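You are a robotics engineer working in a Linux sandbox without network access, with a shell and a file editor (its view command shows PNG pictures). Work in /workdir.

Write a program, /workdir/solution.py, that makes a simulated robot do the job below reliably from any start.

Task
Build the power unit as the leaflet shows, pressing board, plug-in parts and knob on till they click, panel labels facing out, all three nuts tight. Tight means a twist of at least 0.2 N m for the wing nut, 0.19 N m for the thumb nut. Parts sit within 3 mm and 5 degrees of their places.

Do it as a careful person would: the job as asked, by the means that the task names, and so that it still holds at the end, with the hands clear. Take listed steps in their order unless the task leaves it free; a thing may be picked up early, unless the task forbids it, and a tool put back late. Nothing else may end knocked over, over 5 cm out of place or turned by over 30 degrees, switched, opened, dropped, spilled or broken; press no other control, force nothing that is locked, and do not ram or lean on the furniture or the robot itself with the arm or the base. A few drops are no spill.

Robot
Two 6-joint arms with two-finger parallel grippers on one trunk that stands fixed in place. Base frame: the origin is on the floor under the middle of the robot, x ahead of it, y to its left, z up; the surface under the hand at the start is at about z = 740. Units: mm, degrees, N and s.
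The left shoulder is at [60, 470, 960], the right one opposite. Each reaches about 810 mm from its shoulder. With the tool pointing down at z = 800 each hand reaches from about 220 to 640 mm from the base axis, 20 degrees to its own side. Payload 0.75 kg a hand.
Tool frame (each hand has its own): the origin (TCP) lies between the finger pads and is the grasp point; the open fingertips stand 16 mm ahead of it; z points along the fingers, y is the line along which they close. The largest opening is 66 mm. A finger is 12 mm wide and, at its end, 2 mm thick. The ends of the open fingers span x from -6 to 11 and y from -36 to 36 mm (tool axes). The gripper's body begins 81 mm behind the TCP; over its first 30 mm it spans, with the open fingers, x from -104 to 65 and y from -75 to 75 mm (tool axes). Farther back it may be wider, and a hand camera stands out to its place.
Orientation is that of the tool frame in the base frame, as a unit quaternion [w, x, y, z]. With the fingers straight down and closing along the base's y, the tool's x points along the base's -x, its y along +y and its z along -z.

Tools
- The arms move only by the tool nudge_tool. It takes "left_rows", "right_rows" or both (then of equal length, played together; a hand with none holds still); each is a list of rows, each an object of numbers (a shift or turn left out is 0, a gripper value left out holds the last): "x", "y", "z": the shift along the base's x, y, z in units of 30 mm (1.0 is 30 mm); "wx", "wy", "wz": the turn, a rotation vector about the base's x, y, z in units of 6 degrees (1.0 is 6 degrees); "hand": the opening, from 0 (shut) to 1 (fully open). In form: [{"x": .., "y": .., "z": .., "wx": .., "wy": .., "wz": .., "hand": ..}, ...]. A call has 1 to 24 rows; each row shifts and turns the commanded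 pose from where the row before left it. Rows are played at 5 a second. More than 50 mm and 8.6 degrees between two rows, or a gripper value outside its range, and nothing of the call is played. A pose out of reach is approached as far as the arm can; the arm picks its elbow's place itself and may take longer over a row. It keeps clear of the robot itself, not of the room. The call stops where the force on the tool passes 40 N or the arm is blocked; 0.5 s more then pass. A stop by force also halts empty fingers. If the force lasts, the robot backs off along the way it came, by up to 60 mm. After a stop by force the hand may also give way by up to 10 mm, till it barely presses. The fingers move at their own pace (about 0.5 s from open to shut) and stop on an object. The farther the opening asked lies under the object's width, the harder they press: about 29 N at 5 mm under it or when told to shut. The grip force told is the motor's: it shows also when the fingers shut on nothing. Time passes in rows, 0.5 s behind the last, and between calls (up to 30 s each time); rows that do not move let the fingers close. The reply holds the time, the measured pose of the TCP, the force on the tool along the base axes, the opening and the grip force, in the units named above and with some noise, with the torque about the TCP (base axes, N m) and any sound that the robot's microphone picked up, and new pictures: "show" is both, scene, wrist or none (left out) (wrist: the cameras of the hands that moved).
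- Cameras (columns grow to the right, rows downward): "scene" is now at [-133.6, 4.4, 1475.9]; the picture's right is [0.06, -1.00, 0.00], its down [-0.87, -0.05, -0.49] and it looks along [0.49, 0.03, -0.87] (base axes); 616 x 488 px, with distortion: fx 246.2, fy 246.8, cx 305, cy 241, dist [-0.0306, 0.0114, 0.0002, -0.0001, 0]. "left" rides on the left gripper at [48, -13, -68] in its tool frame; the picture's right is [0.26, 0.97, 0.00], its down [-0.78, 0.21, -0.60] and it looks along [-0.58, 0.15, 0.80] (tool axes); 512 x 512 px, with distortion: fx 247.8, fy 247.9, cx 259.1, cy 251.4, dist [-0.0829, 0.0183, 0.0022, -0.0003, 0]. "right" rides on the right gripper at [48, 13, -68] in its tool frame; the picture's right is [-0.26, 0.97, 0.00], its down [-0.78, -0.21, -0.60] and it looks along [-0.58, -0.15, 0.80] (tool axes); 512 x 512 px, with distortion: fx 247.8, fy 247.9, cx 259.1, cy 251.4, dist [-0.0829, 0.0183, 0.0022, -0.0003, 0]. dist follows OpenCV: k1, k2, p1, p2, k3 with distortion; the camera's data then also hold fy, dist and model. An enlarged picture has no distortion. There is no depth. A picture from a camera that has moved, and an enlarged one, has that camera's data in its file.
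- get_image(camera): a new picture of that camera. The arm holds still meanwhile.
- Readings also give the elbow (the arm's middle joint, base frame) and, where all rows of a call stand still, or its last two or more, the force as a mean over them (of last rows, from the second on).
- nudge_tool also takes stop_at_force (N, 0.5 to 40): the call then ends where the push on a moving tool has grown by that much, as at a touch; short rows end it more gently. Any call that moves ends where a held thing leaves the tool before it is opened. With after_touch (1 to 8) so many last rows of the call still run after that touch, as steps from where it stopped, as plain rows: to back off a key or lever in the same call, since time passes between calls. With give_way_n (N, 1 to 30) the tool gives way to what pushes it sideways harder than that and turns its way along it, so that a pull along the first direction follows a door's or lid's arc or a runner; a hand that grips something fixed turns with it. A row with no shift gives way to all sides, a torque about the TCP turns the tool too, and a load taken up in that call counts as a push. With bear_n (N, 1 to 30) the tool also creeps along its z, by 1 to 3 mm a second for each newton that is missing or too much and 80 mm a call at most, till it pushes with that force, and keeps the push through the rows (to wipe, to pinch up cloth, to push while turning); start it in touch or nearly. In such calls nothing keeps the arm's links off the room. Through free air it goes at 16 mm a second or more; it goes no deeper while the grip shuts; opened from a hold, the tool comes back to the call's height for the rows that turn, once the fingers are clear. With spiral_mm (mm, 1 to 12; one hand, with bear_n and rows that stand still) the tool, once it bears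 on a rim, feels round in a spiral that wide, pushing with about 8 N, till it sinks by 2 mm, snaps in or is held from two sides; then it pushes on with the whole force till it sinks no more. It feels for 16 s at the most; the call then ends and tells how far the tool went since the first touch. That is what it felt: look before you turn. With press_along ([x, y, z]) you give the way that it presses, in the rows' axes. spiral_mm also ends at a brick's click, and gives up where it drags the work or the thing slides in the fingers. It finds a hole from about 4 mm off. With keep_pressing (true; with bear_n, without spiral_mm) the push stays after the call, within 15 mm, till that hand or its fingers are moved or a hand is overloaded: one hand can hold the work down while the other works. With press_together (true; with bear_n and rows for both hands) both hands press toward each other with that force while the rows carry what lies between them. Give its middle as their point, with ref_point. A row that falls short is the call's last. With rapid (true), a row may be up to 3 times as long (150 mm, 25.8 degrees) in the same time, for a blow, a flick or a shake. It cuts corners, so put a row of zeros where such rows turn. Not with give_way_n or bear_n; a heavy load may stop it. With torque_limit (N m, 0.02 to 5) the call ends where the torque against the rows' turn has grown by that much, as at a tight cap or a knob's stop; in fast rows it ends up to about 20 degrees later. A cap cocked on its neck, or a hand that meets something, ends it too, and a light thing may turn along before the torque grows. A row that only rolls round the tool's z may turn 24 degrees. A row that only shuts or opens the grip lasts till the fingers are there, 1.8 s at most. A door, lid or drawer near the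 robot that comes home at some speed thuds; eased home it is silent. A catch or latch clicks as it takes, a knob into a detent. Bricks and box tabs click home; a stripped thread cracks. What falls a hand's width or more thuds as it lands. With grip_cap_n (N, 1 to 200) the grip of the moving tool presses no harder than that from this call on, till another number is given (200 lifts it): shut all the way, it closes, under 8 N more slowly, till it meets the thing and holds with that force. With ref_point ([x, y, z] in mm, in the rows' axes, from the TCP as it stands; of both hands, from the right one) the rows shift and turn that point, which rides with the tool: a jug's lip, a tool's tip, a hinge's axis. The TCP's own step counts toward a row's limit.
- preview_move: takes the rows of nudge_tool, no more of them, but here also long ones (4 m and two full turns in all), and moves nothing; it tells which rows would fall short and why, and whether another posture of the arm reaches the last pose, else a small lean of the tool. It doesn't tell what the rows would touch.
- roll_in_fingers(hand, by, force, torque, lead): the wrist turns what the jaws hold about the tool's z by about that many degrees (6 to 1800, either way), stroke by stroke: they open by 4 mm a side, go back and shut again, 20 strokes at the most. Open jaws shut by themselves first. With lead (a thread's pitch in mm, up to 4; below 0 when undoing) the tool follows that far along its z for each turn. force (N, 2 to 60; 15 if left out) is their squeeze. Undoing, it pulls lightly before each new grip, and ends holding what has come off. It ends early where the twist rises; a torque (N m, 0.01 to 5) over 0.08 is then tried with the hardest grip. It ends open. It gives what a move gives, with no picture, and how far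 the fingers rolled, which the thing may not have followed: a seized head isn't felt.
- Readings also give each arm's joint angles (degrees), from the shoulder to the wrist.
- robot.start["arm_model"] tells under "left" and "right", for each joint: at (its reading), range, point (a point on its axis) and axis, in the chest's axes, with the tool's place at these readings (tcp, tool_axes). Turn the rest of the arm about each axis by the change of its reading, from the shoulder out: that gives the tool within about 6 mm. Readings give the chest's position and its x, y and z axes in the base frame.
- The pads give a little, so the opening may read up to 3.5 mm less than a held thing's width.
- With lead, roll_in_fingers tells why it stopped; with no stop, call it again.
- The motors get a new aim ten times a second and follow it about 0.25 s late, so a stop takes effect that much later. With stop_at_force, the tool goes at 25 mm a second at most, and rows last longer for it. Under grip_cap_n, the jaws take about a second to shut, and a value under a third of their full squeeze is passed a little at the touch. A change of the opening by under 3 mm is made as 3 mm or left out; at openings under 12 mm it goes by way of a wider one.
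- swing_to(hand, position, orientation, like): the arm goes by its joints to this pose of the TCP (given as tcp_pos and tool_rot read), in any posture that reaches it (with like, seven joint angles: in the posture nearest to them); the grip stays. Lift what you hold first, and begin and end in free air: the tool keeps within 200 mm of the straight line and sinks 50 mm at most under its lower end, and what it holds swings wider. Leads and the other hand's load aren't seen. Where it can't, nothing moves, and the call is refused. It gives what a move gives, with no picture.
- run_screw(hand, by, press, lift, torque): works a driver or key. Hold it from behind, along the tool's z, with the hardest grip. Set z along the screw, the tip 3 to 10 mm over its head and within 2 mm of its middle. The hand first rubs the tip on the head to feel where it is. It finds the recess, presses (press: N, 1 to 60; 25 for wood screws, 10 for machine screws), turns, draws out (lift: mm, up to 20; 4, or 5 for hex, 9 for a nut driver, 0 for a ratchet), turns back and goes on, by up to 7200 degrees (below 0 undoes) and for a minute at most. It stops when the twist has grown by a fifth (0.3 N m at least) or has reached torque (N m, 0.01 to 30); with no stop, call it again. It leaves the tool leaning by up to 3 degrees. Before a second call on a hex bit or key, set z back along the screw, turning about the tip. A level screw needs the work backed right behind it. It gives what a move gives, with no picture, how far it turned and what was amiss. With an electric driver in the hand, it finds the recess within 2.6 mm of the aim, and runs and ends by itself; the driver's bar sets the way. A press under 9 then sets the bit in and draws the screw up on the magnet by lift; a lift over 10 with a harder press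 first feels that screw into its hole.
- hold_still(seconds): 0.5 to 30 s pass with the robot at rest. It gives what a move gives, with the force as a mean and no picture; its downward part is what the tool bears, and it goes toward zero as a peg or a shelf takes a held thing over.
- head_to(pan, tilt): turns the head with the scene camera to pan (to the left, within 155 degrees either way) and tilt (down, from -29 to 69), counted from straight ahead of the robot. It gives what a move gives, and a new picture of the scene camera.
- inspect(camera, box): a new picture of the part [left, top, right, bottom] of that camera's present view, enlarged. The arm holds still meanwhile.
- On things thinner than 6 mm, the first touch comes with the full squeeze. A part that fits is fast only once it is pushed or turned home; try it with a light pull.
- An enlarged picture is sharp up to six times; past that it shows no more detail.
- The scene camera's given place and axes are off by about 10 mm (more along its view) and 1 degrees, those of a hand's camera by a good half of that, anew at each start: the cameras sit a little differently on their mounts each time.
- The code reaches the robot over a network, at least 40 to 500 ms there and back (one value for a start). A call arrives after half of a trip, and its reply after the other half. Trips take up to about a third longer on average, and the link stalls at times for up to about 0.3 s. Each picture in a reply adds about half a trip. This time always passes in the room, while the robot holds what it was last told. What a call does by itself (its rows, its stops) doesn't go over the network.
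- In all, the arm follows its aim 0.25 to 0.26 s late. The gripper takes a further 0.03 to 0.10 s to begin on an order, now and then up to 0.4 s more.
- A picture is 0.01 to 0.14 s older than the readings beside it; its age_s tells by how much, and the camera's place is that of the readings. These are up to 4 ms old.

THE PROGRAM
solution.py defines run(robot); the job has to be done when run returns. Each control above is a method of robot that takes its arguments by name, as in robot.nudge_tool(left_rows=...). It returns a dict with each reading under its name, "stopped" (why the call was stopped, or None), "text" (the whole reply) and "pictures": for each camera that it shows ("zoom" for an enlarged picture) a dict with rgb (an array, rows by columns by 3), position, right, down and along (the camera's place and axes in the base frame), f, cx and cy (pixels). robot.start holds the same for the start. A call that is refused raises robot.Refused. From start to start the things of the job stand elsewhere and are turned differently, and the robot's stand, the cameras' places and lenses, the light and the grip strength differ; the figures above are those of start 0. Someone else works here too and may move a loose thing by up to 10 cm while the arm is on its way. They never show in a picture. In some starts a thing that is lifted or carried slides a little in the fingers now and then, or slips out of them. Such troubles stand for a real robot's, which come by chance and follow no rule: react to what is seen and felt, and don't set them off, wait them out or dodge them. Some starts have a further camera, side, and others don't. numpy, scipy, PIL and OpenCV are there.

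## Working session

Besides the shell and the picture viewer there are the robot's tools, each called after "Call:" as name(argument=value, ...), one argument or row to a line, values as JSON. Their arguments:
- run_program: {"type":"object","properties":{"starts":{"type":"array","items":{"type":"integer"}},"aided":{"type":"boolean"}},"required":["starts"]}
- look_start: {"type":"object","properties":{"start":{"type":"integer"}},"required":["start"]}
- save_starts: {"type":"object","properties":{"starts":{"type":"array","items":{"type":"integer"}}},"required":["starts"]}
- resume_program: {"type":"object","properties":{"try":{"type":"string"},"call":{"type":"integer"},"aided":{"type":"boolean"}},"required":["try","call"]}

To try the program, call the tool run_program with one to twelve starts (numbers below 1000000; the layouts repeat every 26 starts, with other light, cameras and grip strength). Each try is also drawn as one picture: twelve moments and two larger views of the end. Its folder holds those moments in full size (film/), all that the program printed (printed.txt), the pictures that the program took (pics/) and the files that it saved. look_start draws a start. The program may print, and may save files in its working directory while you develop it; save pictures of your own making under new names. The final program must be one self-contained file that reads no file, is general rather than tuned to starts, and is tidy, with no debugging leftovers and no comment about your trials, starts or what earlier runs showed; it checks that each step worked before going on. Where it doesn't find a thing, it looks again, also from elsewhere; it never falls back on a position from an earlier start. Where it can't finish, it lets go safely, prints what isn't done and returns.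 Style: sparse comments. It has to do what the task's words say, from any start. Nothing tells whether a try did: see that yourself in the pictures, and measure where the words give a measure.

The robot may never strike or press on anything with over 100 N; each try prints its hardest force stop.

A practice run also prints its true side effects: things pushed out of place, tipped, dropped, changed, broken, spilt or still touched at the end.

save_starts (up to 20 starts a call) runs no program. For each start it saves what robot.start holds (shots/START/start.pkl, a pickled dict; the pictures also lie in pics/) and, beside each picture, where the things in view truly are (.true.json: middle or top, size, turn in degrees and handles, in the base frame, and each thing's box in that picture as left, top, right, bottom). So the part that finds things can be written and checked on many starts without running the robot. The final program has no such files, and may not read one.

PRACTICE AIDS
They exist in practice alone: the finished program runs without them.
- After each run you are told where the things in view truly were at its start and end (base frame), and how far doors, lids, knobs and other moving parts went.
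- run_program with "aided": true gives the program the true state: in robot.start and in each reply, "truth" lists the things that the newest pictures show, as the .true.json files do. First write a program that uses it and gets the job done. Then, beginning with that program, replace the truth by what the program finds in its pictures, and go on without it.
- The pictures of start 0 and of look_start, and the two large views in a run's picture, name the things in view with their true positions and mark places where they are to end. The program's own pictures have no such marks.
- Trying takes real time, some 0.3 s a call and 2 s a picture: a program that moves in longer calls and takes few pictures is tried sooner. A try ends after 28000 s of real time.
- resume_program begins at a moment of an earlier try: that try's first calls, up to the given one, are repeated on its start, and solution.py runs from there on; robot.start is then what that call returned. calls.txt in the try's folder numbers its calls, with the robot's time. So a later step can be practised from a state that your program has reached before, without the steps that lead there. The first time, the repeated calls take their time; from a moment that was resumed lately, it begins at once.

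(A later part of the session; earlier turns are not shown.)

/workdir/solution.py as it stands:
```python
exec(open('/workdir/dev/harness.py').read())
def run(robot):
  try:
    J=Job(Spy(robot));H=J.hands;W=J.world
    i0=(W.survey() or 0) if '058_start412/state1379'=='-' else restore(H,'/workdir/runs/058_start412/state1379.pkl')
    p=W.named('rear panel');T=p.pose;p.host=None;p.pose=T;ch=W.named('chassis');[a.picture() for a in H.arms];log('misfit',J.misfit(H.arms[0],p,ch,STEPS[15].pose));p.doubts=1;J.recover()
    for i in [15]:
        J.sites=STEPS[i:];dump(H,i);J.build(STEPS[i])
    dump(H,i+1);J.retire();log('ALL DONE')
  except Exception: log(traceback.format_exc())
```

```bash
cd /workdir && cat src/m_build.py
```

```text
# ---------------------------------------------------------------- handling parts

AIM_SHIFTS = 1.2 * np.array([(0, 0), (0, 0), (-1, 0), (1, 0), (0, 1), (0, -1), (-2, 0), (2, 0),
                             (0, 0), (-1, 1), (1, -1), (-1, -1), (1, 1), (0, 0), (0, 2), (0, -2)])


def slipping(twists, torque):
    """Whether the fingers have begun to slide round a nut that is tight."""
    return max(twists) > max(torque + 0.02, twists[-1] + 0.07) or sum(twist > torque - 0.02 for twist in twists) > 10


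class Hands:
    def __init__(self, robot):
        self.arms = [Arm(robot, side) for side in SHOULDERS]
        self.world, self.load, self.shifts = World(self.arms), None, cycle(AIM_SHIFTS)

    def opening(self, T, width, relief, most):
        """The widest opening that leaves the fingers clear of the neighbours."""
        return next((min(width + room, OPENING) for room in range(most, 5, -2)
                     if relief.pinch(T, min(width + room, OPENING), True) < 0), width + 5)

    def hover(self, arm, T, relief, least, width=None):
        points = self.load.hull if self.load else np.zeros((0, 3))
        height = max(least, relief.lift(apply(T, np.vstack([hand_at(width or arm.width), points]))) + 12)
        self.world.make_way(arm)
        arm.travel(arm.aloft(T, height, 3.5), relief, width, points)

    def take(self, arm, T, width, name, askew=0.0):
        """Comes down from the hover to T and grips; what is met askew by this angle may stay so."""
        arm.slide(arm.aloft(T, arm.tool[2, 3] - T[2, 3] - 6, 1.5))
        arm.poise(T, PAD, 0.6)
        for most in (14, 6):
            if 1.8 < arm.tool[2, 3] - T[2, 3] < most:
                arm.close_in(T, PAD)
        if width == PANEL_HEIGHT:
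            arm.sink([2] * 4)
        log("at", offset(T, arm.tool) * U)  #D
        if arm.tool[2, 3] > T[2, 3] + 3:
            arm.kin.shunned.append(T)
            raise Trouble(f"the fingers do not get down round the {name}")
        arm.grip(0)
        log("grip", arm.width, arm.reply[arm.side + "_grasp_force"])  #D
        if arm.width < 0.35 * width - 0.5 or not -4.7 < arm.width - width < 3.1 + 15 * askew:
            arm.grip(width + 10)
            raise Trouble(f"a poor grip on the {name}")

    def pick(self, thing, route):
        world = self.world
        for _ in range(4):
            cost, arm, approach, grasp, width = route.pick(thing.pose)
            if arm is None:
                raise Trouble(f"no way to grip the {thing.name} and bring it there")
            planned = thing.pose @ approach
            log("== pick", thing.name, cost, arm.side, width, np.arccos(-planned[2, 2] * 0.9999) / DEG)  #D
            self.hover(arm, planned, world.relief(), 35, self.opening(planned, width, route.relief, thing.kind.room))
            if not world.sight(arm, thing, thing.kind.prior, 10):
                thing.lost = True
                raise Trouble(f"the {thing.name} is not where it was")
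            if not thing.told:
                raise Trouble(f"the {thing.name} lies differently")
            if (abs(offset(planned, thing.pose @ approach)) < np.repeat((14, 12 * DEG), 3)).all():
                break
        else:
            raise Trouble(f"the {thing.name} is seen somewhere else each time")
        try:
            self.take(arm, thing.pose @ approach, width, thing.name, norm(offset(approach, grasp)[3:]))
        except Trouble:
            thing.misses += 1
            if thing.misses % 3 == 0:
                thing.lost = thing.fallen = True
            raise
        self.load = Load(arm, thing, grasp, width)
        self.lift(route)

    def lift(self, route):
        arm, thing = self.load.arm, self.load.thing
        low = arm.tool[2, 3]
        arm.rise(max(route.relief.lift(apply(thing.pose, thing.kind.hull), True), 0) + 18, 8)
        if arm.tool[2, 3] < low + 5:
            if self.world.at_its_place(thing):
                self.let_go(route.relief)
                raise Home(f"the {thing.name} sits fast")
            arm.rise(32, 8)
        self.check_load()

    def check_load(self, doubt=0.0, thorough=False):
        """Feels and looks that the part is in the fingers; a panel that is held by its faces takes a thorough check to see."""
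        load = self.load
        if load.held and load.width < 3 and thorough:
            self.world.sight_panel(load)
        if not load.held or load.width > 3 and not self.world.sight_held(load, doubt):
            raise Trouble(f"the {load.thing.name} has slipped")

    def let_go(self, relief):
        load, arm = self.load, self.load.arm
        arm.relax()
        load.thing.pose, self.load = arm.tool @ load.pose, None
        arm.grip(self.opening(arm.tool, max(load.width, arm.width), relief, min(load.thing.kind.room - 5, 14)))
        arm.rise(36, 10)

    def set_down(self, pose, relief, feel=True):
        load, arm = self.load, self.load.arm
        planned = pose @ inv(load.pose)
        self.hover(arm, planned, relief, 32)
        if not load.held:
            raise Trouble(f"the {load.thing.name} has slipped")
        load.thing.lost = not self.world.sight_held(load)
        T = pose @ inv(load.pose)
        if relief.pinch(T, arm.width, True) > max(relief.pinch(planned, arm.width, True), 0) + 6:
            raise Trouble(f"the {load.thing.name} has turned in the fingers")
        with suppress(Stopped):
            if load.seen:
                arm.poise(raised(T, -2), PAD, 0)
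            for most in (2.3, 3.5):
                if arm.tool[2, 3] > T[2, 3] + 1.5:
                    arm.sink([2.5] * (18 if feel else int((arm.tool[2, 3] - T[2, 3]) / 2.5 + 0.5)), most)
        log("down", offset(T, arm.tool) * U)  #D
        if load.seen and arm.tool[2, 3] > T[2, 3] + 11:
            self.world.free[cells_of(apply(pose, load.thing.kind.hull))] = False
            raise Trouble(f"something is in the way of the {load.thing.name}")
        load.thing.lost |= arm.tool[2, 3] > T[2, 3] + 5
        self.let_go(relief)
        load.thing.pose = pose

    def put_back(self, relief):
        """Sets the load down where it was taken, however it lies in the fingers by now."""
        thing, pose = self.load.thing, self.load.source @ self.load.pose
        self.set_down(raised(pose, max(relief.lift(apply(pose, thing.kind.hull), True), 0) + 4), relief)
        thing.lost = thing.fallen = True

    def hand_over(self, along, lean):
        """Passes a panel to the other hand, which takes its upper edge this far from the middle, and leaning away."""
        load, thing, giver, relief = self.load, self.load.thing, self.load.arm, self.world.relief(self.load.thing)
        taker, away = self.world.other_arm(giver), rz(np.pi * (apply(inv(load.pose), -60 * UP)[0] > 0))
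        grasp = away @ shift(along, 0, 42) @ ry(lean * DEG) @ DOWN @ shift(-PAD)
        self.world.make_way(giver)
        giver.travel(self.world.meeting(load, grasp) @ inv(load.pose), relief, None, load.hull)
        self.check_load()
        thing.pose = giver.tool @ load.pose
        taker.travel(thing.pose @ grasp @ shift(0, 0, -70), relief, 30)
        taker.slide(thing.pose @ grasp, 8)
        taker.grip(0)
        log("handed", offset(thing.pose @ grasp, taker.tool) * U, taker.width, giver.width, taker.q / DEG, giver.q / DEG)  #D
        taken = Load(taker, thing, grasp, 2)
        self.load, leaving = (taken, load) if taken.held else (load, taken)
        leaving.arm.grip(leaving.width + 28)
        leaving.arm.slide(leaving.arm.tool @ shift(0, 0, -70), 8)
        self.world.make_way(self.load.arm)
        if self.load is load:
            raise Trouble(f"the other hand has missed the {thing.name}")

    def stand_in_rack(self):
        """Stands the held panel in the rack, which also turns it straight in the fingers."""
        thing, rack = self.load.thing, self.world.named("rack")
        arm, relief = self.world.nearest_arm(rack.middle), self.world.relief(thing)
        while self.load.width == PANEL_HEIGHT or self.load.arm is not arm:
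            self.hand_over(*((55, 40) if self.load.arm is arm else (40, 10)))
        load = self.load
        slot = min(rack.pose @ STOCK["rack"][0][1] @ KINDS[thing.name].twins, key=lambda T: arm.kin.strain(T @ load.grasp))
        self.hover(arm, slot @ load.grasp, relief, 70)
        self.check_load(thorough=True)
        straight = shift(apply(inv(load.pose), PAD) - apply(load.grasp, PAD)) @ load.grasp
        droop = max(slot[2, 3] - apply(slot @ straight, load.hull)[:, 2].min(), 0)
        arm.poise(raised(slot @ straight, 16 + droop), PAD)
        arm.close_in(raised(slot @ straight, 16 + droop), PAD)
        load.pose = inv(straight)
        if not self.feed(slot, 5):
            raise Trouble(f"the {thing.name} does not go into the rack")
        self.let_go(relief)
        thing.found(slot)

    def look_ahead(self, thing, route):
        """A large part hides the unit, so the arm that is to put it in looks at the unit beforehand."""
        if thing.name in LARGE:
            _, arm, _, grasp, width = route.pick(thing.pose)
            if arm and route.put(arm, grasp, width)[2]:
                self.world.check_unit(self.world.face(self.world.named("chassis").middle, 230, UP, [arm]))

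    def carry(self, thing, route):
        """Takes a thing by the route's stops, till it is held fit for the goal, which is returned."""
        for _ in range(6):
            if not self.load:
                self.look_ahead(thing, route)
                self.pick(thing, route)
            cost, pose, there = route.put(self.load.arm, inv(self.load.pose), self.load.width)
            log("put", cost, there, pose[:3, 3])  #D
            if not np.isfinite(cost):
                if "panel" not in thing.name:
                    self.put_back(route.relief)
                raise Trouble(f"no place for the {thing.name} as it is held")
            if there:
                return pose
            self.set_down(pose, route.relief)
            if not len(route.goals):
                return pose
        raise Trouble(f"the {thing.name} does not come to lie right in the hand")

    def aim(self, site, local, relief):
        """Holds the part over its site, ever anew and a little elsewhere. Yields its place as seen from there."""
        world, load, arm = self.world, self.load, self.load.arm
        host = world.named(site.host)
        marks = load.thing.kind.hull * (1, 1, 0) * (len(load.thing.kind.same) < YAWS and not site.torque)

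        def seated():
            return host.pose @ local @ inv(load.pose)

        self.hover(arm, host.pose @ shift(site.shy) @ local @ inv(load.pose), relief, site.entry + 34)
        for change in islice(self.shifts, 2 if site.part == "lid" else 8):
            self.check_load(thorough=True)
            if load.thing.shape.radius < 70:
                world.check_unit(arm)
            else:
                world.sight_unit(arm, 8)
            swing = norm(offset(load.grasp, inv(load.pose))[3:])
            if slack(arm.kin.rough_joints(seated())) < -4 * DEG or "panel" in site.part and swing > 9 * DEG:
                raise Trouble(f"the {site.part} has turned in the fingers")
            aside = shift(seated()[:3, :2] @ change * (1, 1, 0) + (site.entry + 2) * UP)
            for again in range(3):
                arm.poise(aside @ seated(), load.pose[:3, 3])
                if not again:
                    self.check_load(doubt=0.1)
                    world.sight_unit(arm)
                arm.close_in(aside @ seated(), load.pose[:3, 3])
                log("at", offset(aside @ seated() @ load.pose, arm.tool @ load.pose) * U)  #D
                if arm.miss(aside @ seated(), apply(load.pose, marks)) < 0.7 + 0.2 * again:
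                    break
            yield host.pose @ local
            arm.slide(arm.aloft(seated(), site.entry + 34, 3), 8)
        raise Trouble(f"the {site.part} does not go in")

    def feed(self, place, snug):
        """Lowers the part towards its place, feeling its way; True if less than `snug` is left."""
        load, arm = self.load, self.load.arm
        for entered in range(12):
            long, firmly = max(load.height_over(place) - 16, 0), entered and load.height_over(place) > snug + 3
            arm.sink([3, 3, 3, *[long / (long // 12 + 1)] * int(np.ceil(long / 12)), 3, 3, 3, 3, 3], 5.5 if firmly else 2.3)
            before = load.height_over(place)
            log("sunk", offset(place, arm.tool @ load.pose) * U)  #D
            if before < snug:
                return True
            arm.jiggle(min(2 * DEG, 1.5 / load.thing.shape.radius))
            log("wiggled", offset(place, arm.tool @ load.pose) * U)  #D
            if load.height_over(place) > before - 1.2:
                break
        return load.height_over(place) < snug

    def push(self, place, snug):
        """Pushes the held part in; False if that only tips it."""
        load, arm = self.load, self.load.arm
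        for force in (8, 14, 20, 26):
            if not arm.clicked:
                arm.shove(force)
                log("push", force, offset(place, arm.tool @ load.pose) * U, np.array(arm.reply[arm.side + "_ft_force"]))  #D
            if not arm.clicked:
                self.check_load()
                if load.height_over(place) < -5:
                    load.pose = inv(arm.tool) @ place
                if norm(offset(place, arm.tool @ load.pose)[3:5]) > 5 * DEG or load.height_over(place) > snug + 1.5:
                    arm.relax()
                    return False
        return True

    def insert(self, site, local, relief):
        """Puts the held part into its site and lets go."""
        self.load.arm.heard = ""
        for k, place in enumerate(self.aim(site, local, relief)):
            snug = site.snug + 0.12 * k
            if self.feed(place, snug) and (not site.clicks or self.push(place, snug)) or self.load.arm.clicked:
                break
        self.let_go(relief)

    def press(self, arm, thing):
        """Presses on the part below with the fingertips, ever harder till it clicks."""
        top = apply(thing.pose, thing.kind.top)
        T = shift(top - apply(arm.tool, (PAD[0], 0, TIP))) @ arm.tool
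        arm.slide(arm.aloft(T, 34, 2))
        arm.grip(6)
        arm.poise(T, PAD, 0.5)
        arm.sink([3] * 5)
        for force in (12, 18, 24, 29, 34):
            if not arm.clicked:
                arm.shove(force)
                log("press", force, offset(T, arm.tool) * U, np.array(arm.reply[arm.side + "_ft_force"]))  #D
        arm.relax()
        arm.rise(25, 10)
        arm.grip(50)

    def screw(self, nut, torque, before):
        """Gives the nut one stroke, and returns the twists that were felt; `before` is the last one so far."""
        (width, upright), axis, chassis = NUT_GRIPS[nut.name], nut.pose[:3, 3], self.world.named("chassis")
        arm, relief = self.world.nearest_arm(axis), self.world.relief(nut)
        T = max(plumb(nut.pose) @ nut.kind.same @ upright,
                key=lambda T: len(arm.stroke(about(axis, rz(12 * DEG)) @ T, axis, relief)))
        self.hover(arm, T, relief, 33, 44)
        if not any(self.world.sight(arm, nut, spread(search / 2, 1, 1, 30), search) for search in (6, 20)):
            chassis.lost = True
            raise Missing(f"the {nut.name} is not seen on its thread")
        log("nut", (inv(chassis.pose) @ nut.pose)[:3, 3])  #D
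        T = min(plumb(nut.pose) @ nut.kind.same @ upright, key=lambda T: norm(offset(arm.tool, T)[3:]))
        if norm(offset(arm.tool, T)[3:]) > 12 * DEG or arm.miss(T, PAD) > 14:
            return []
        arm.grip(width + 14)
        self.take(arm, T, width, nut.name)
        held, path = inv(arm.tool) @ nut.pose, arm.stroke(arm.tool, nut.pose[:3, 3], relief)[1:]
        twists, firm = [min(before, 0.15)], arm.width - 1.2
        while len(path) and arm.width > firm and twists[-1] < torque + 0.08 and not slipping(twists, torque):
            rows, path = np.split(path, [1 if max(twists[-3:]) > 0.12 or twists[-1] > 0.08 else 4])
            try:
                twists.append(arm.twist(rows, twists[-1]))
            except Stopped:
                break
            log("twist", twists[-1], arm.width)  #D
        arm.relax()
        nut.pose = shift(*(nut.pose - arm.tool @ held)[:2, 3], 0) @ arm.tool @ held
        arm.grip(width + 14)
        arm.rise(30, 10)
        return twists[1:]

    def drag(self, arm, T, move):
        """Pulls the unit along by the stud that the hand grips at T, just as hard as it takes."""
        chassis, way, force = self.world.named("chassis"), unit(move), 3.0
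        local = inv(chassis.pose) @ T
        self.hover(arm, T, self.world.relief(), 40, 26)
        self.world.check_unit(arm)
        self.take(arm, chassis.pose @ local, 6, "stud")
        start, done, chassis.lost = arm.tool, 0.0, True
        for _ in range(70):
            before, ahead = arm.tool, shift(way * (done + 4)) @ start
            arm.play([arm.kin.joints(ahead)], push=[np.r_[force * way + (ahead - before)[:3, 3] * (0.15, 0.15, 0), 0, 0, 0]])
            step = (apply(arm.tool, PAD) - apply(before, PAD)) * (1, 1, 0)
            done, force = done + step @ way, np.clip(force + 0.25 * np.clip(6 - step @ way, -6, 5), 1.5, 24)
            chassis.pose = dragged(chassis.pose, apply(local, PAD), unit(step), norm(step))[-1]
            log("drag", done, force, offset(shift(way * done) @ start, arm.tool) * U, arm.width)  #D
            if done > norm(move) - 4:
                break
        arm.relax()
        arm.grip(26)
        arm.rise(60, 12)
        chassis.lost = not self.world.sight_unit(arm, 25)
```

```bash
cd /workdir && cat src/n_job.py
```

```text
# ---------------------------------------------------------------- the job

TRIES = 14


class Job:
    def __init__(self, robot):
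        self.robot, self.hands = robot, Hands(robot)
        self.world, self.sites = self.hands.world, list(STEPS)

    def persist(self, step, *about):
        for _ in range(TRIES):
            try:
                return step(*about)
            except (Trouble, self.robot.Refused) as trouble:
                log("!!! TROUBLE", trouble)  #D
                last = trouble
                self.recover()
        raise Trouble(last)

    def recover(self):
        """Gets the hands clear after a mishap."""
        load = self.hands.load
        for arm in self.hands.arms:
            if not arm.parked:
                with suppress(Stopped):
                    arm.relax()
                    if load and load.arm is arm:
                        load.thing.pose = arm.tool @ load.pose
                        if not load.held:
                            load.thing.lost, load.thing.fallen, self.hands.load = True, True, None
                    elif arm.squeezing:
                        arm.grip(arm.width + 10)
                    points = np.vstack([hand_at(arm.width), *([load.hull] if load and load.arm is arm else [])])
                    lift = self.world.relief(load and load.thing).lift(apply(arm.tool, points)) + 20
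                    if lift > 5:
                        arm.rise(min(lift, 90), 10)

    def refind(self, thing):
        """Makes sure that it is known where the thing is, and which way round."""
        if thing.lost:
            self.world.search(thing)
        if not thing.told and not self.world.tell_apart(thing):
            thing.lost = True
            raise Trouble(f"the {thing.name} is not where it was")

    def put_aside(self, things, footprint=np.zeros((0, 3))):
        for thing in things:
            log("== aside", thing.name)  #D
            if not self.hands.load:
                self.refind(thing)
            if "panel" in thing.name:
                self.hands.stand_in_rack()
            else:
                self.hands.carry(thing, self.world.route_aside(thing, footprint))

    def reconsider(self, thing):
        """A part that will not go in may not be the way round that it seemed: looks at it afresh on the bench."""
        if thing.doubts + thing.fallen > 1 and len(KINDS[thing.name].rests) > 1:
            if not thing.on_bench:
                self.put_aside([thing])
            thing.lost, thing.doubts = True, 0
        self.refind(thing)

    def stand_up(self, thing):
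        if "panel" in thing.name:
            route = Route(self.hands.arms, thing.kind, self.world.relief(thing), np.zeros((0, 4, 4)))
            route.ahead = thing.kind.prices
            self.hands.pick(thing, route)
            self.hands.stand_in_rack()
        else:
            route = self.world.route_upright(thing)
            self.hands.set_down(self.hands.carry(thing, route), route.relief, feel=False)
            thing.lost = True

    def pull(self, pull):
        log("== pull", pull.arm.side, pull.move, [t.name for t in pull.blockers])  #D
        self.put_aside(pull.blockers, posed(pull.poses, UNIT_OUTLINE))
        self.hands.drag(pull.arm, pull.tool, pull.move)
        self.refind(self.world.named("chassis"))

    def get_ready(self, thing):
        """Frees the hands where it can, finds what is lost, and draws the unit within reach for the next part."""
        world, chassis, load = self.world, self.world.named("chassis"), self.hands.load
        if load and (load.thing is not thing or world.has_room_for(load)):
            self.put_aside([load.thing])
        for other in (chassis, *world.things):
            if other.lost:
                self.refind(other)
        for _ in range(4):
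            if not self.hands.load and world.overreach(chassis.pose, self.sites[:1])[0] > 0:
                for pull in islice(world.pulls(self.sites, False), 1):
                    self.pull(pull)

    def open_route(self, thing, site):
        """The part's route, once the other parts or the unit are out of its way."""
        for _ in range(4):
            route = self.world.route(thing, site)
            if self.hands.load or route.pick(thing.pose).arm:
                return route
            blockers = self.world.blockers(thing, site)
            if blockers:
                self.put_aside(*blockers)
            else:
                self.pull(self.world.freeing_pull(thing, self.sites))
        raise Trouble(f"the {thing.name} has no way to its place")

    def fetch(self, site, thing):
        """Gets the part into a hand, held fit for its site. Returns its goal, and the relief around."""
        self.get_ready(thing)
        if not self.hands.load:
            if site.torque and self.world.at_its_place(thing):
                raise Home(f"the {thing.name} is on its thread")
            self.reconsider(thing)
            if thing.overturned:
                self.stand_up(thing)
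                raise Trouble(f"the {thing.name} keeps falling over")
        route = self.open_route(thing, site)
        return self.hands.carry(thing, route), route.relief

    def place(self, site, thing):
        hands, host = self.hands, self.world.named(site.host)
        try:
            goal, relief = self.fetch(site, thing)
        except Home:
            return site.pose
        local, arm = inv(host.pose) @ goal, hands.load.arm
        try:
            hands.insert(site, local, relief)
            return self.settle(arm, site, thing, local)
        except Trouble:
            if not (site.clicks and arm.clicked):
                thing.doubts += 1
                raise
        hands.load, thing.pose = None, host.pose @ local
        self.recover()
        return local

    def settle(self, arm, site, thing, local):
        """Checks a part that was put in, presses it home if need be, and returns its pose on its host."""
        world, hands, host = self.world, self.hands, self.world.named(site.host)
        miss = self.misfit(arm, thing, host, local)
        if site.clicks and not arm.clicked and miss < 7:
            with suppress(Stopped):
                hands.press(arm, thing)
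            miss = self.misfit(arm, thing, host, local)
            for side in world.directions(thing.middle, 3):
                if not arm.clicked and miss < 1:
                    miss = self.misfit(world.face(thing.middle, 150 + thing.shape.radius, side, [arm]), thing, host, local)
        if not (site.clicks and arm.clicked) and miss > (1 if site.clicks else 8 if site.torque else 3):
            raise Trouble(f"the {thing.name} does not sit right")
        if thing.shape.radius > 70 and miss < 3:
            return moved(local, offset(local, inv(host.pose) @ thing.pose) * (1, 1, 0, 0, 0, 1))
        return local

    def misfit(self, arm, thing, host, local):
        """How far the part under the hand is seen to be from its place, a degree of tilt counting 0.6 mm.
        If it seems to lie too deep, its distance from the camera is misjudged. A panel that is down is held by its slots."""
        if "panel" in thing.name:
            near_side = max(self.world.sides(thing), key=lambda side: side @ (arm.shoulder[:3, 3] - thing.middle))
            self.world.face(thing.middle, 240, near_side, [arm])
            thing.votes[:] = 0
        unit_seen = self.world.sight_unit(arm)
        if not self.world.sight(arm, thing, spread(2, 2, 3, 3), 4, host.pose @ local):
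            self.world.named("chassis").lost |= not unit_seen
            return np.inf
        d = offset(host.pose @ local, thing.pose)
        depth = thing.middle - (arm.tool @ arm.kin.eye)[:3, 3]
        d[:3] -= depth * min(d[2], 0) / depth[2]
        d *= (0.6, 0.6, 1, 1, 1, 0.6) if "panel" in thing.name else (1, 1, 1, 1, 1, 0)
        log("check", d * U, arm.heard)  #D
        return max(norm(d[:3]), 0.6 * norm(d[3:]) / DEG)

    def tighten(self, site, nut):
        """Screws the nut down; False if it turns out not to be on its thread."""
        host, twists = self.world.named(site.host), [0.0]
        for _ in range(2):
            self.get_ready(nut)
            nut.pose = shift(*(host.pose @ site.pose - nut.pose)[:2, 3], 0) @ nut.pose
            with suppress(Missing):
                for _ in range(25):
                    twists += self.hands.screw(nut, site.torque, twists[-1])
                    host.pose = shift(*(nut.pose - host.pose @ site.pose)[:2, 3], 0) @ host.pose
                    if max(twists) > site.torque + 0.06 or sum(twist > site.torque for twist in twists) > 3:
                        return True
                raise Trouble(f"the {nut.name} does not get tight")
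        nut.lost = nut.fallen = True
        return False

    def build(self, site):
        host, self.hands.shifts = self.world.named(site.host), cycle(AIM_SHIFTS)
        thing = min((thing for thing in self.world.things if thing.name == site.part and not thing.host),
                    key=lambda thing: norm(thing.middle - host.middle))
        for _ in range(4):
            local = self.persist(self.place, site, thing)
            if not site.torque or self.persist(self.tighten, site, thing):
                turned = site.pose @ rz(heading((inv(host.pose) @ thing.pose)[:, 0]))
                thing.host, thing.local = host, turned if site.torque else local
                return
        raise Trouble(f"the {thing.name} does not stay on its thread")

    def work(self):
        self.persist(self.world.survey)
        while self.sites:
            checkpoint(self)  #D
            self.build(self.sites[0])
            del self.sites[0]

    def retire(self):
        if self.hands.load:
            self.put_aside([self.hands.load.thing])
        self.world.make_way(None)


def run(robot):
    job = Job(robot)
    try:
        job.work()
    except Trouble as trouble:
        print(f"Stopped, because {trouble}. Not done:", ", ".join(site.part for site in job.sites))
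    try:
        job.persist(job.retire)
    except Trouble as trouble:
        print(f"The hands are not parked, because {trouble}.")
```

```bash
cd /workdir && sed -n 1,300p src/k_world.py
```

```text
# ---------------------------------------------------------------- what is where

LOOKOUTS = {
    "left": [(-55, 5, 95, 0, 85, -65), (-25, 15, 85, -5, 100, -15), (-30, 20, 85, 10, 55, -35),
             (-60, 50, 45, 20, 100, -120), (-5, 5, 120, -60, 45, -100), (20, 10, 90, -5, 60, -145),
             (30, -5, 95, 0, 65, -140), (10, 20, 100, -10, 90, 5), (15, 15, 80, 5, 105, 25),
             (10, -5, 120, 30, 60, 85), (5, 15, 90, 25, 75, 115), (-30, 10, 110, 45, 55, 130),
             (-50, 0, 125, 50, 35, 60), (-55, 45, 50, 25, 80, 90)],
    "right": [(25, 20, 80, 10, 95, 40), (55, 5, 90, 10, 70, 135), (35, 10, 115, 40, 50, 115),
              (-15, 5, 115, 50, 55, 65), (45, 20, 70, -15, 105, -90), (55, 45, 55, -30, 75, -75),
              (50, 20, 95, -40, 40, -90), (50, 35, 60, -30, 70, -150), (45, 5, 115, -35, 60, -160),
              (30, 15, 80, -15, 65, -155), (25, 10, 90, -35, 65, -150)]}
STOCK = {"rack": [("front panel", shift(0, -20, 4)), ("rear panel", shift(0, 20, 4))],
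         "fuse holder": [("fuse", shift(0, -18, 8)), ("fuse", shift(0, 18, 8))]}
LANDMARKS = ["lid", "board", "chassis", "seat"]
SUNDRIES = ["rack", "fuse holder", "transformer", "relay", "capacitor", "capacitor", "terminal block", "knob",
            "choke", "thumb nut", "thumb nut", "disc", "fan", "heat sink", "wing nut"]
GIVE = [(1, 0.3, 0.7, 1, 2, 1), (4, 0.4, 5, 1.5, 8, 1.5), (5, 1.5, 5, 8, 12, 8)]
SWINGS = [(0, a, 0) for a in (0, -6, 6, -15, 15, -30, 30)]
SKEWS = [(0, a, 0) for a in (-60, -45, 45, 60)] + [(x, 0, z) for x, z in product((0, -12, 12), repeat=2)]
PANEL_LEANS = np.outer((1, -1), (20, 45, 68, 112)).ravel() * DEG
STUDS = [shift(-126, 0, 70), shift(126, 0, 70)]
UNIT_OUTLINE = np.vstack([np.linspace((*a, 0), (*b, 0), 24) for corners in (rect(268, 164), rect(64, 28, 70, -96))
                          for a, b in zip(corners, np.roll(corners, 1, 0))])


def joined(bodies):
    return Shape([s.at(T) for shape, T in bodies for s in shape.solids])


def level(T):
    return shift(*T[:2, 3], BENCH) @ rz(heading(T[:, 0]))


def swung(tool, pose, swings):
    """Where a held thing would be, had it turned about the pads by each of these rotation vectors."""
    return [tool @ about(PAD, turn(np.multiply(swing, DEG))) @ pose for swing in swings]


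def grip_prior(tool, pose, give, roll=0.0):
    """Information matrix of a held thing that gives by these mm and degrees at the pads, and rolls about its z."""
    T, lever = tool @ pose, np.eye(6)
    lever[:3, 3:] = skew(apply(tool, PAD) - T[:3, 3])
    motions = np.c_[lever @ np.kron(np.eye(2), tool[:3, :3]) * give * np.repeat((1, DEG), 3),
                    np.r_[0, 0, 0, roll * DEG * T[:3, 2]]]
    return np.linalg.inv(motions @ motions.T)


def fit_any_way(views, kind, pose, others):
    """The fit of a part near this pose that may lie on any side, or lean on something."""
    shape, best = kind.shape, Fit(pose)
    for spins in (None, *(Rotation.random(160, random_state=k) for k in range(2)), Rotation.create_group("O")):
        if spins is None:
            tilt, starts = 1.5, [T @ twin for T in kind.lookalikes(pose, True) for twin in kind.twins[:2]]
        else:
            tilt, starts = 12, [best.pose @ about(shape.middle, turn(spin)) for spin in spins.as_rotvec()]
        prior = spread(6, 1 + tilt / 2, tilt, 15)
        rough = sorted((fit(views, shape, T, prior, others, catch=5, count=120) for T in starts), key=lambda f: -f.score)
        for T in [best.pose, *[f.pose @ twin for f in rough[:8] for twin in kind.twins]]:
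            f = rated(views, shape, fit(views, shape, T, prior, others, count=400), others)
            best = f if f.score > best.score + tilt / 1000 else best
        if best.score > 0.66:
            break
    return best


def right_way_up(views, thing, pose, others):
    """Of the poses with this outline, the one that the markings speak for, else the one that took the least tumbling."""
    ways = (thing.kind.flips[:, None] @ thing.kind.twins).reshape(-1, 4, 4)
    votes = sum(evidence(view, thing.shape, fit(view, thing.shape, pose, spread(2, 2, 2, 2), others).pose @ ways, others)
                for view in views)
    return pose @ ways[np.argmax(votes - [3 * norm(offset(thing.pose, T)[3:]) for T in pose @ ways])]


def fit_leaning(views, shape, T, others):
    """The fit of a large part near this pose that may lie aslant on something."""
    middle = apply(T, shape.middle)
    views = sorted(views, key=lambda view: -view.scale(middle) * view.inside(view.project(middle), 1))[:6]
    for catch in (25, 15, 6):
        f = fit(views, shape, T, spread(15, 10, 10, 8), others, catch=catch, count=250)
        T = f.pose
    return rated(views, shape, f, others)


class World:
    """What is where, as far as the hand cameras have shown it."""

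    def __init__(self, arms):
        self.arms, self.things, self.leaflet, self.free = arms, [], None, None

    def named(self, name):
        return next(thing for thing in self.things if thing.name == name)

    def nearest_arm(self, point):
        return min(self.arms, key=lambda arm: norm(arm.shoulder[:3, 3] - point))

    def other_arm(self, arm):
        return self.arms[1 - self.arms.index(arm)]

    def bodies(self, *without):
        return [(thing.shape, thing.pose) for thing in self.things if thing not in without]

    def relief(self, *without):
        room = [(ROBOT, shift(0, 0, BENCH))] + ([] if self.leaflet is None else [(LEAFLET_STAIRS, self.leaflet)])
        return Relief(room + self.bodies(*without))

    def look_around(self, change=0):
        views = []
        for arm in self.arms:
            for k, q in enumerate(LOOKOUTS[arm.side]):
                arm.swing(np.add(q, change) * DEG, (66, 66, 45, 66, 20)[k % 5])
                views.append(arm.picture())
            arm.swing(PARK)
        return views

    def finder(self, views, *without):
        finder = Finder(views)
        if self.leaflet is not None:
            finder.explain(SHAPES["leaflet"], self.leaflet, wholly=True)
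        for body in self.bodies(*without):
            finder.explain(*body)
        return finder

    def learn(self, views):
        """Finds the arms' errors."""
        for arm in self.arms:
            own = [view for view in views if view.arm is arm]
            find_mount(arm, own)
            arm.bench_tint = find_bench_tint([arm.locate(view) for view in own])
        matches = match_features(views)
        calibrate(self.arms, views, matches, (8, 6, 4, 3, 2, 1, 0.5, 0.3, 0.2, 0.15, 0.15))
        self.leaflet, self.things = find_leaflet(views, matches), []
        self.recognise(views, LANDMARKS)
        sightings = [sightings_of(views, thing.shape, thing.pose, self.bodies(thing)) for thing in self.things]
        calibrate(self.arms, views, matches, (0.2, 0.15, 0.15, 0.15), sightings)
        self.leaflet, self.things = find_leaflet(views, matches), []

    def recognise(self, views, names, least=0.5):
        """Adds the named things that the views show, and returns the names of the others."""
        finder, missing = self.finder(views), []
        top, open_top = finder.bench()
        for name in names:
            stock = STOCK.get(name, [])
            shape = joined([(SHAPES[part], T) for part, T in [(name, np.eye(4)), *stock]])
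            covered = finder.covered()
            area = grown(top, -2) & ~grown(covered, 2) if name == "wing nut" else grown(top, 1) & ~covered
            if shape.radius < 50:
                bulky = grown(grown(~grown(open_top | covered, 1) & ~(finder.bare & grown(open_top, 4)), -9), 13)
                area &= ~bulky | (finder.CELLS[..., 0] < 550)
            fits = finder.find(shape, KINDS[name].lying, area & within_reach(finder.CELLS, 740))
            note(name[:5] + " " + "/".join("%.0f" % (100 * f.score) for f in fits[:2]))  #D
            if fits and fits[0].score > least:
                finder.explain(shape, fits[0].pose)
                self.things += [Thing(name, fits[0].pose), *[Thing(part, fits[0].pose @ T) for part, T in stock]]
            else:
                missing.append(name)
            for view in views:
                view.blurred = {}
        self.free = top & (finder.bare | grown(finder.covered(), 5))
        return missing

    def survey(self):
        for arm in reversed(self.arms):
            arm.swing(PARK)
        views = []
        for change, least in ((0, 0.5), ((6, -3, 0, 0, 0, 15), 0.43), ((-6, -3, 0, 0, 0, -10), 0.35)):
            views = views[::2] + self.look_around(change)
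            self.learn(views)
            missing = self.recognise(views, LANDMARKS + SUNDRIES, least)
            if not missing:
                return
        raise Trouble("not found: " + ", ".join(missing))

    def make_way(self, arm):
        """Parks the other arm."""
        for other in self.arms:
            if other is not arm and not other.parked:
                other.travel(other.kin.tool(PARK), self.relief())

    def face(self, point, distance, direction, arms):
        """Takes a camera to where it has the point in free view, from about that direction."""
        relief, options = self.relief(), []
        turns = np.array([rz(yaw * DEG) @ ry(lean * DEG) @ DOWN for yaw in range(0, 360, 15) for lean in range(-30, 30, 10)])
        for arm, far in product(arms, (1, 1.4, 2)):
            tools = shift(point) @ turns @ shift(-apply(arm.kin.eye, far * distance * unit(np.array([0, -0.25, 1]))))
            cost = (arm.kin.strain(tools) + 4 * (1 - unit((tools @ arm.kin.eye)[:, :3, 3] - point) @ unit(direction))
                    + 0.6 * far + 0.1 * abs(arm.kin.rough_joints(tools) - arm.q).max(1))
            cost[relief.pinch(tools, OPENING) > -25] = np.inf
            options.append((cost.min(), arm, tools[cost.argmin()]))
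        cost, arm, T = min(options, key=lambda option: option[0])
        if not np.isfinite(cost):
            raise Trouble("no camera gets there")
        self.make_way(arm)
        arm.travel(T, relief, OPENING)
        return arm

    def directions(self, point, count):
        """Directions to look from, the first from the nearest shoulder."""
        first = heading(self.nearest_arm(point).shoulder[:3, 3] - point)
        return [np.array([np.cos(a), np.sin(a), 1.3]) for a in first + np.array([0, 100, -100, 180, 50, -50])[:count] * DEG]

    def sides(self, thing):
        """The same for a thing; a standing panel is looked at from its label first."""
        if thing.kind.lying:
            return self.directions(thing.middle, 5)
        label = thing.pose[:3, 1] * (1 if "rear" in thing.name else -1)
        return [label + 1.3 * UP, 1.3 * UP - label]

    def sight(self, arm, thing, prior, search, *seats):
        """Looks closely at a thing; True, and its pose is renewed, if it is about where it should be."""
        view, others = arm.close_view(apply(thing.pose, thing.shape.corners), search + 5), self.bodies(thing)
        f = best_of(fit(view, thing.shape, T, prior, others, reach) for T in (thing.pose, *seats) for reach in (search, 0))
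        unsure = f.score < (0.45 if seats else 0.6) or not thing.told
        if thing.shape.radius < 50 and (unsure or thing.fallen and not self.at_its_place(thing)):
            tries = [fit(view, thing.shape, T, prior, others, 5, count=200) for T in thing.kind.lookalikes(f.pose)]
            for rough in sorted(tries, key=lambda f: -f.score)[:3]:
                other = fit(view, thing.shape, rough.pose, prior, others)
                if other.score > f.score + (0.04 if unsure else 0.1):
                    f = other
            f.pose = min(f.pose @ thing.kind.twins, key=lambda T: norm(offset(thing.pose, T)[3:]))
            if norm(offset(thing.pose, f.pose)[3:]) > 25 * DEG:
                thing.votes[:] = 0
        for seat in seats:
            seated = fit(view, thing.shape, seat, spread(0.3, 0.2, 0.2, 0.4), others, catch=1.5)
            f = seated if seated.score > f.score - 0.06 else f
        colours = agreement([view], thing.shape, f.pose, others)
        log("sight", thing.name, f.score, colours, f.count, offset(thing.pose, f.pose) * U)  #D
        snap(view, [(thing.shape, f.pose)], others, thing.name)  #D
        if f.score < 0.42 or f.score * colours < (0.04 if f.score > 0.52 and f.count > 250 else 0.2):
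            return False
        thing.pose = f.pose
        if not thing.told:
            thing.vote(evidence(view, thing.shape, [f.pose @ twin for twin in thing.kind.twins], others))
            log("votes", thing.votes)  #D
        return True

    def tell_apart(self, thing):
        """Looks at a thing from several sides, till it is clear which way round it is."""
        for direction in self.sides(thing):
            if thing.told:
                break
            arm = self.face(thing.middle, 140 + thing.shape.radius, direction, self.arms)
            if not self.sight(arm, thing, thing.kind.prior, 10):
                return False
        thing.votes[0] = max(thing.votes[0], DECISIVE)
        return True

    def second_view(self, load):
        """The other hand's picture of a held panel, which is turned to face it meanwhile."""
        arm, relief = load.arm, self.relief(load.thing)
        other, back = self.other_arm(arm), raised(arm.tool, 20)
        arm.slide(back)
        tools = np.array([about(apply(back, PAD), rz(yaw * DEG)) @ back for yaw in range(-90, 91, 15)])
        facing = abs(tools[:, :3, 1] @ unit((other.shoulder - back)[:3, 3]))
        effort = np.minimum(arm.kin.strain(tools), 3) + 0.3 * abs(arm.kin.rough_joints(tools) - arm.q).max(1)
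        arm.travel(tools[np.argmax(facing - effort)], relief, None, load.hull)
        other.watch(arm.tool[:3, 3])
        view = other.close_view(apply(arm.tool, np.vstack([apply(load.pose, load.thing.shape.corners), (0, 0, -75)])), 25)
        shown = inv(arm.tool) @ view.pose
        arm.travel(back, relief, None, load.hull)
        view.pose, view.hand, view.shades = arm.tool @ shown, [], np.ones(4)
        return view

    def sight_panel(self, load):
        """Renews a panel's place in the fingers. Its own hand's camera sees little more than its edge."""
        arm, shape, view = load.arm, load.thing.shape, self.second_view(load)
        tool, fingers = arm.tool, joined(finger_bodies(np.eye(4), arm.width))
        loose = grip_prior(tool, load.pose, (6, 6, 6, 1, 8, 1))
        panel = best_of(fit(view, shape, T, loose, (), 28, 4, 300) for T in swung(tool, load.pose, SWINGS))
        panel = best_of(fit(view, shape, panel.pose @ shift(x, 0, 0), loose) for x in (0, -8.5, 8.5))
        gripped, flat = apply(inv(load.pose), PAD) * (1, 0, 1), grip_prior(tool, np.eye(4), (3, 0.3, 3, 0.4, 0.4, 0.4))
        pads = apply(panel.pose, gripped + list(product(range(-8, 9, 4), [0], range(-8, 13, 4))))
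        hands = [fit(view, fingers, shift(pad - apply(tool, PAD)) @ tool, flat, [(shape, panel.pose)], 0, 2.5) for pad in pads]
        hand = max(hands, key=lambda f: f.score - 0.008 * norm(apply(inv(panel.pose) @ f.pose, PAD) - gripped))
        snap(view, [(shape, panel.pose), (fingers, hand.pose)], [], "panel")  #D
        load.seen = min(panel.score, hand.score) > 0.35
        if load.seen:
            own, pose = arm.close_view(apply(tool @ load.pose, shape.corners), 9), inv(hand.pose) @ panel.pose
            edge = fit(own, shape, own.tool @ pose, grip_prior(own.tool, pose, (0.05, 0.3, 0.05, 0.7, 0.05, 1)),
                       self.bodies(load.thing), catch=2)
            log("panel", panel.score, hand.score, edge.score, offset(load.pose, pose) * U, offset(pose, inv(own.tool) @ edge.pose) * U)  #D
            snap(own, [(shape, edge.pose)], self.bodies(load.thing), "edge")  #D
            load.pose = inv(own.tool) @ edge.pose if edge.score > 0.4 else pose
        load.thing.pose = arm.tool @ load.pose

    def sight_held(self, load, doubt=0.0):
        """Renews a thing's place in the fingers. The farther it seems to have moved, the clearer that has to show."""
        arm, thing = load.arm, load.thing
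        view, others = arm.close_view(apply(arm.tool @ load.pose, thing.shape.corners), 9), self.bodies(thing)
        tool, T = view.tool, view.tool @ load.pose
        firm, slid, askew = (grip_prior(tool, load.pose, give, 4 * thing.kind.rolls) for give in GIVE)

        def merit(f):
            ways = [offset(tool @ pose, f.pose) for pose in load.anchors]
            return f.score - min(0.16, *(0.005 * norm(way[:3]) + 0.3 * norm(way[3:]) for way in ways))

        rolled = [tool @ pose @ rz(a * DEG) for pose in load.anchors for a in (0, -7, 7)[:1 + 2 * thing.kind.rolls]]
        skewed = swung(tool, load.pose, [*SKEWS, *np.outer((-24, -12, 12, 24), tool[2, :3])]) + [raised(T, -12), raised(T, -20)]
```

```bash
cd /workdir && cp -r src bak/src_ctx17 && python3 dev/lint.py build && grep -n "log(\|snap(\|note(\|checkpoint(\|open(" solution.py | head; head -30 solution.py; python3 -c "import solution; print('ok')"
df -h /workdir | tail -1
```

```text
attr? {'askew', 'CORNER', 'SPREAD', 'as_rotvec', 'from_matrix', 'from_rotvec', 'CELLS', 'create_group', 'setter'}
name? set() unused set()
2862 lines; long: 0
776:        self.note(robot.start)
785:    def note(self, reply):
834:            self.note(self.robot.nudge_tool(**{self.side + "_rows": rows[i:i + 24]}, **options))
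1141:    shade = np.log(np.maximum(look[:, :1] + 0.1, 0.16) / (LOOKS[:, 0] + 0.1))
"""Builds the power unit of the leaflet, guided by the hand cameras. Units: mm, N, radians."""
import copy
import os
from collections import namedtuple
from contextlib import suppress
from itertools import combinations, compress, cycle, islice, product

os.environ.setdefault("OPENBLAS_NUM_THREADS", "1")

import cv2
import numpy as np
from scipy.spatial import ConvexHull, KDTree
from scipy.spatial.transform import Rotation

cv2.setNumThreads(1)

DEG = np.pi / 180
BENCH = 740.0
UP = np.array([0.0, 0.0, 1.0])
norm = np.linalg.norm


# ---------------------------------------------------------------- poses (4 x 4 matrices)

def shift(x, y=None, z=None):
    T = np.eye(4)
    T[:3, 3] = x if y is None else (x, y, z)
    return T


ok
/dev/vda        252G   28G   54G  34% /
```

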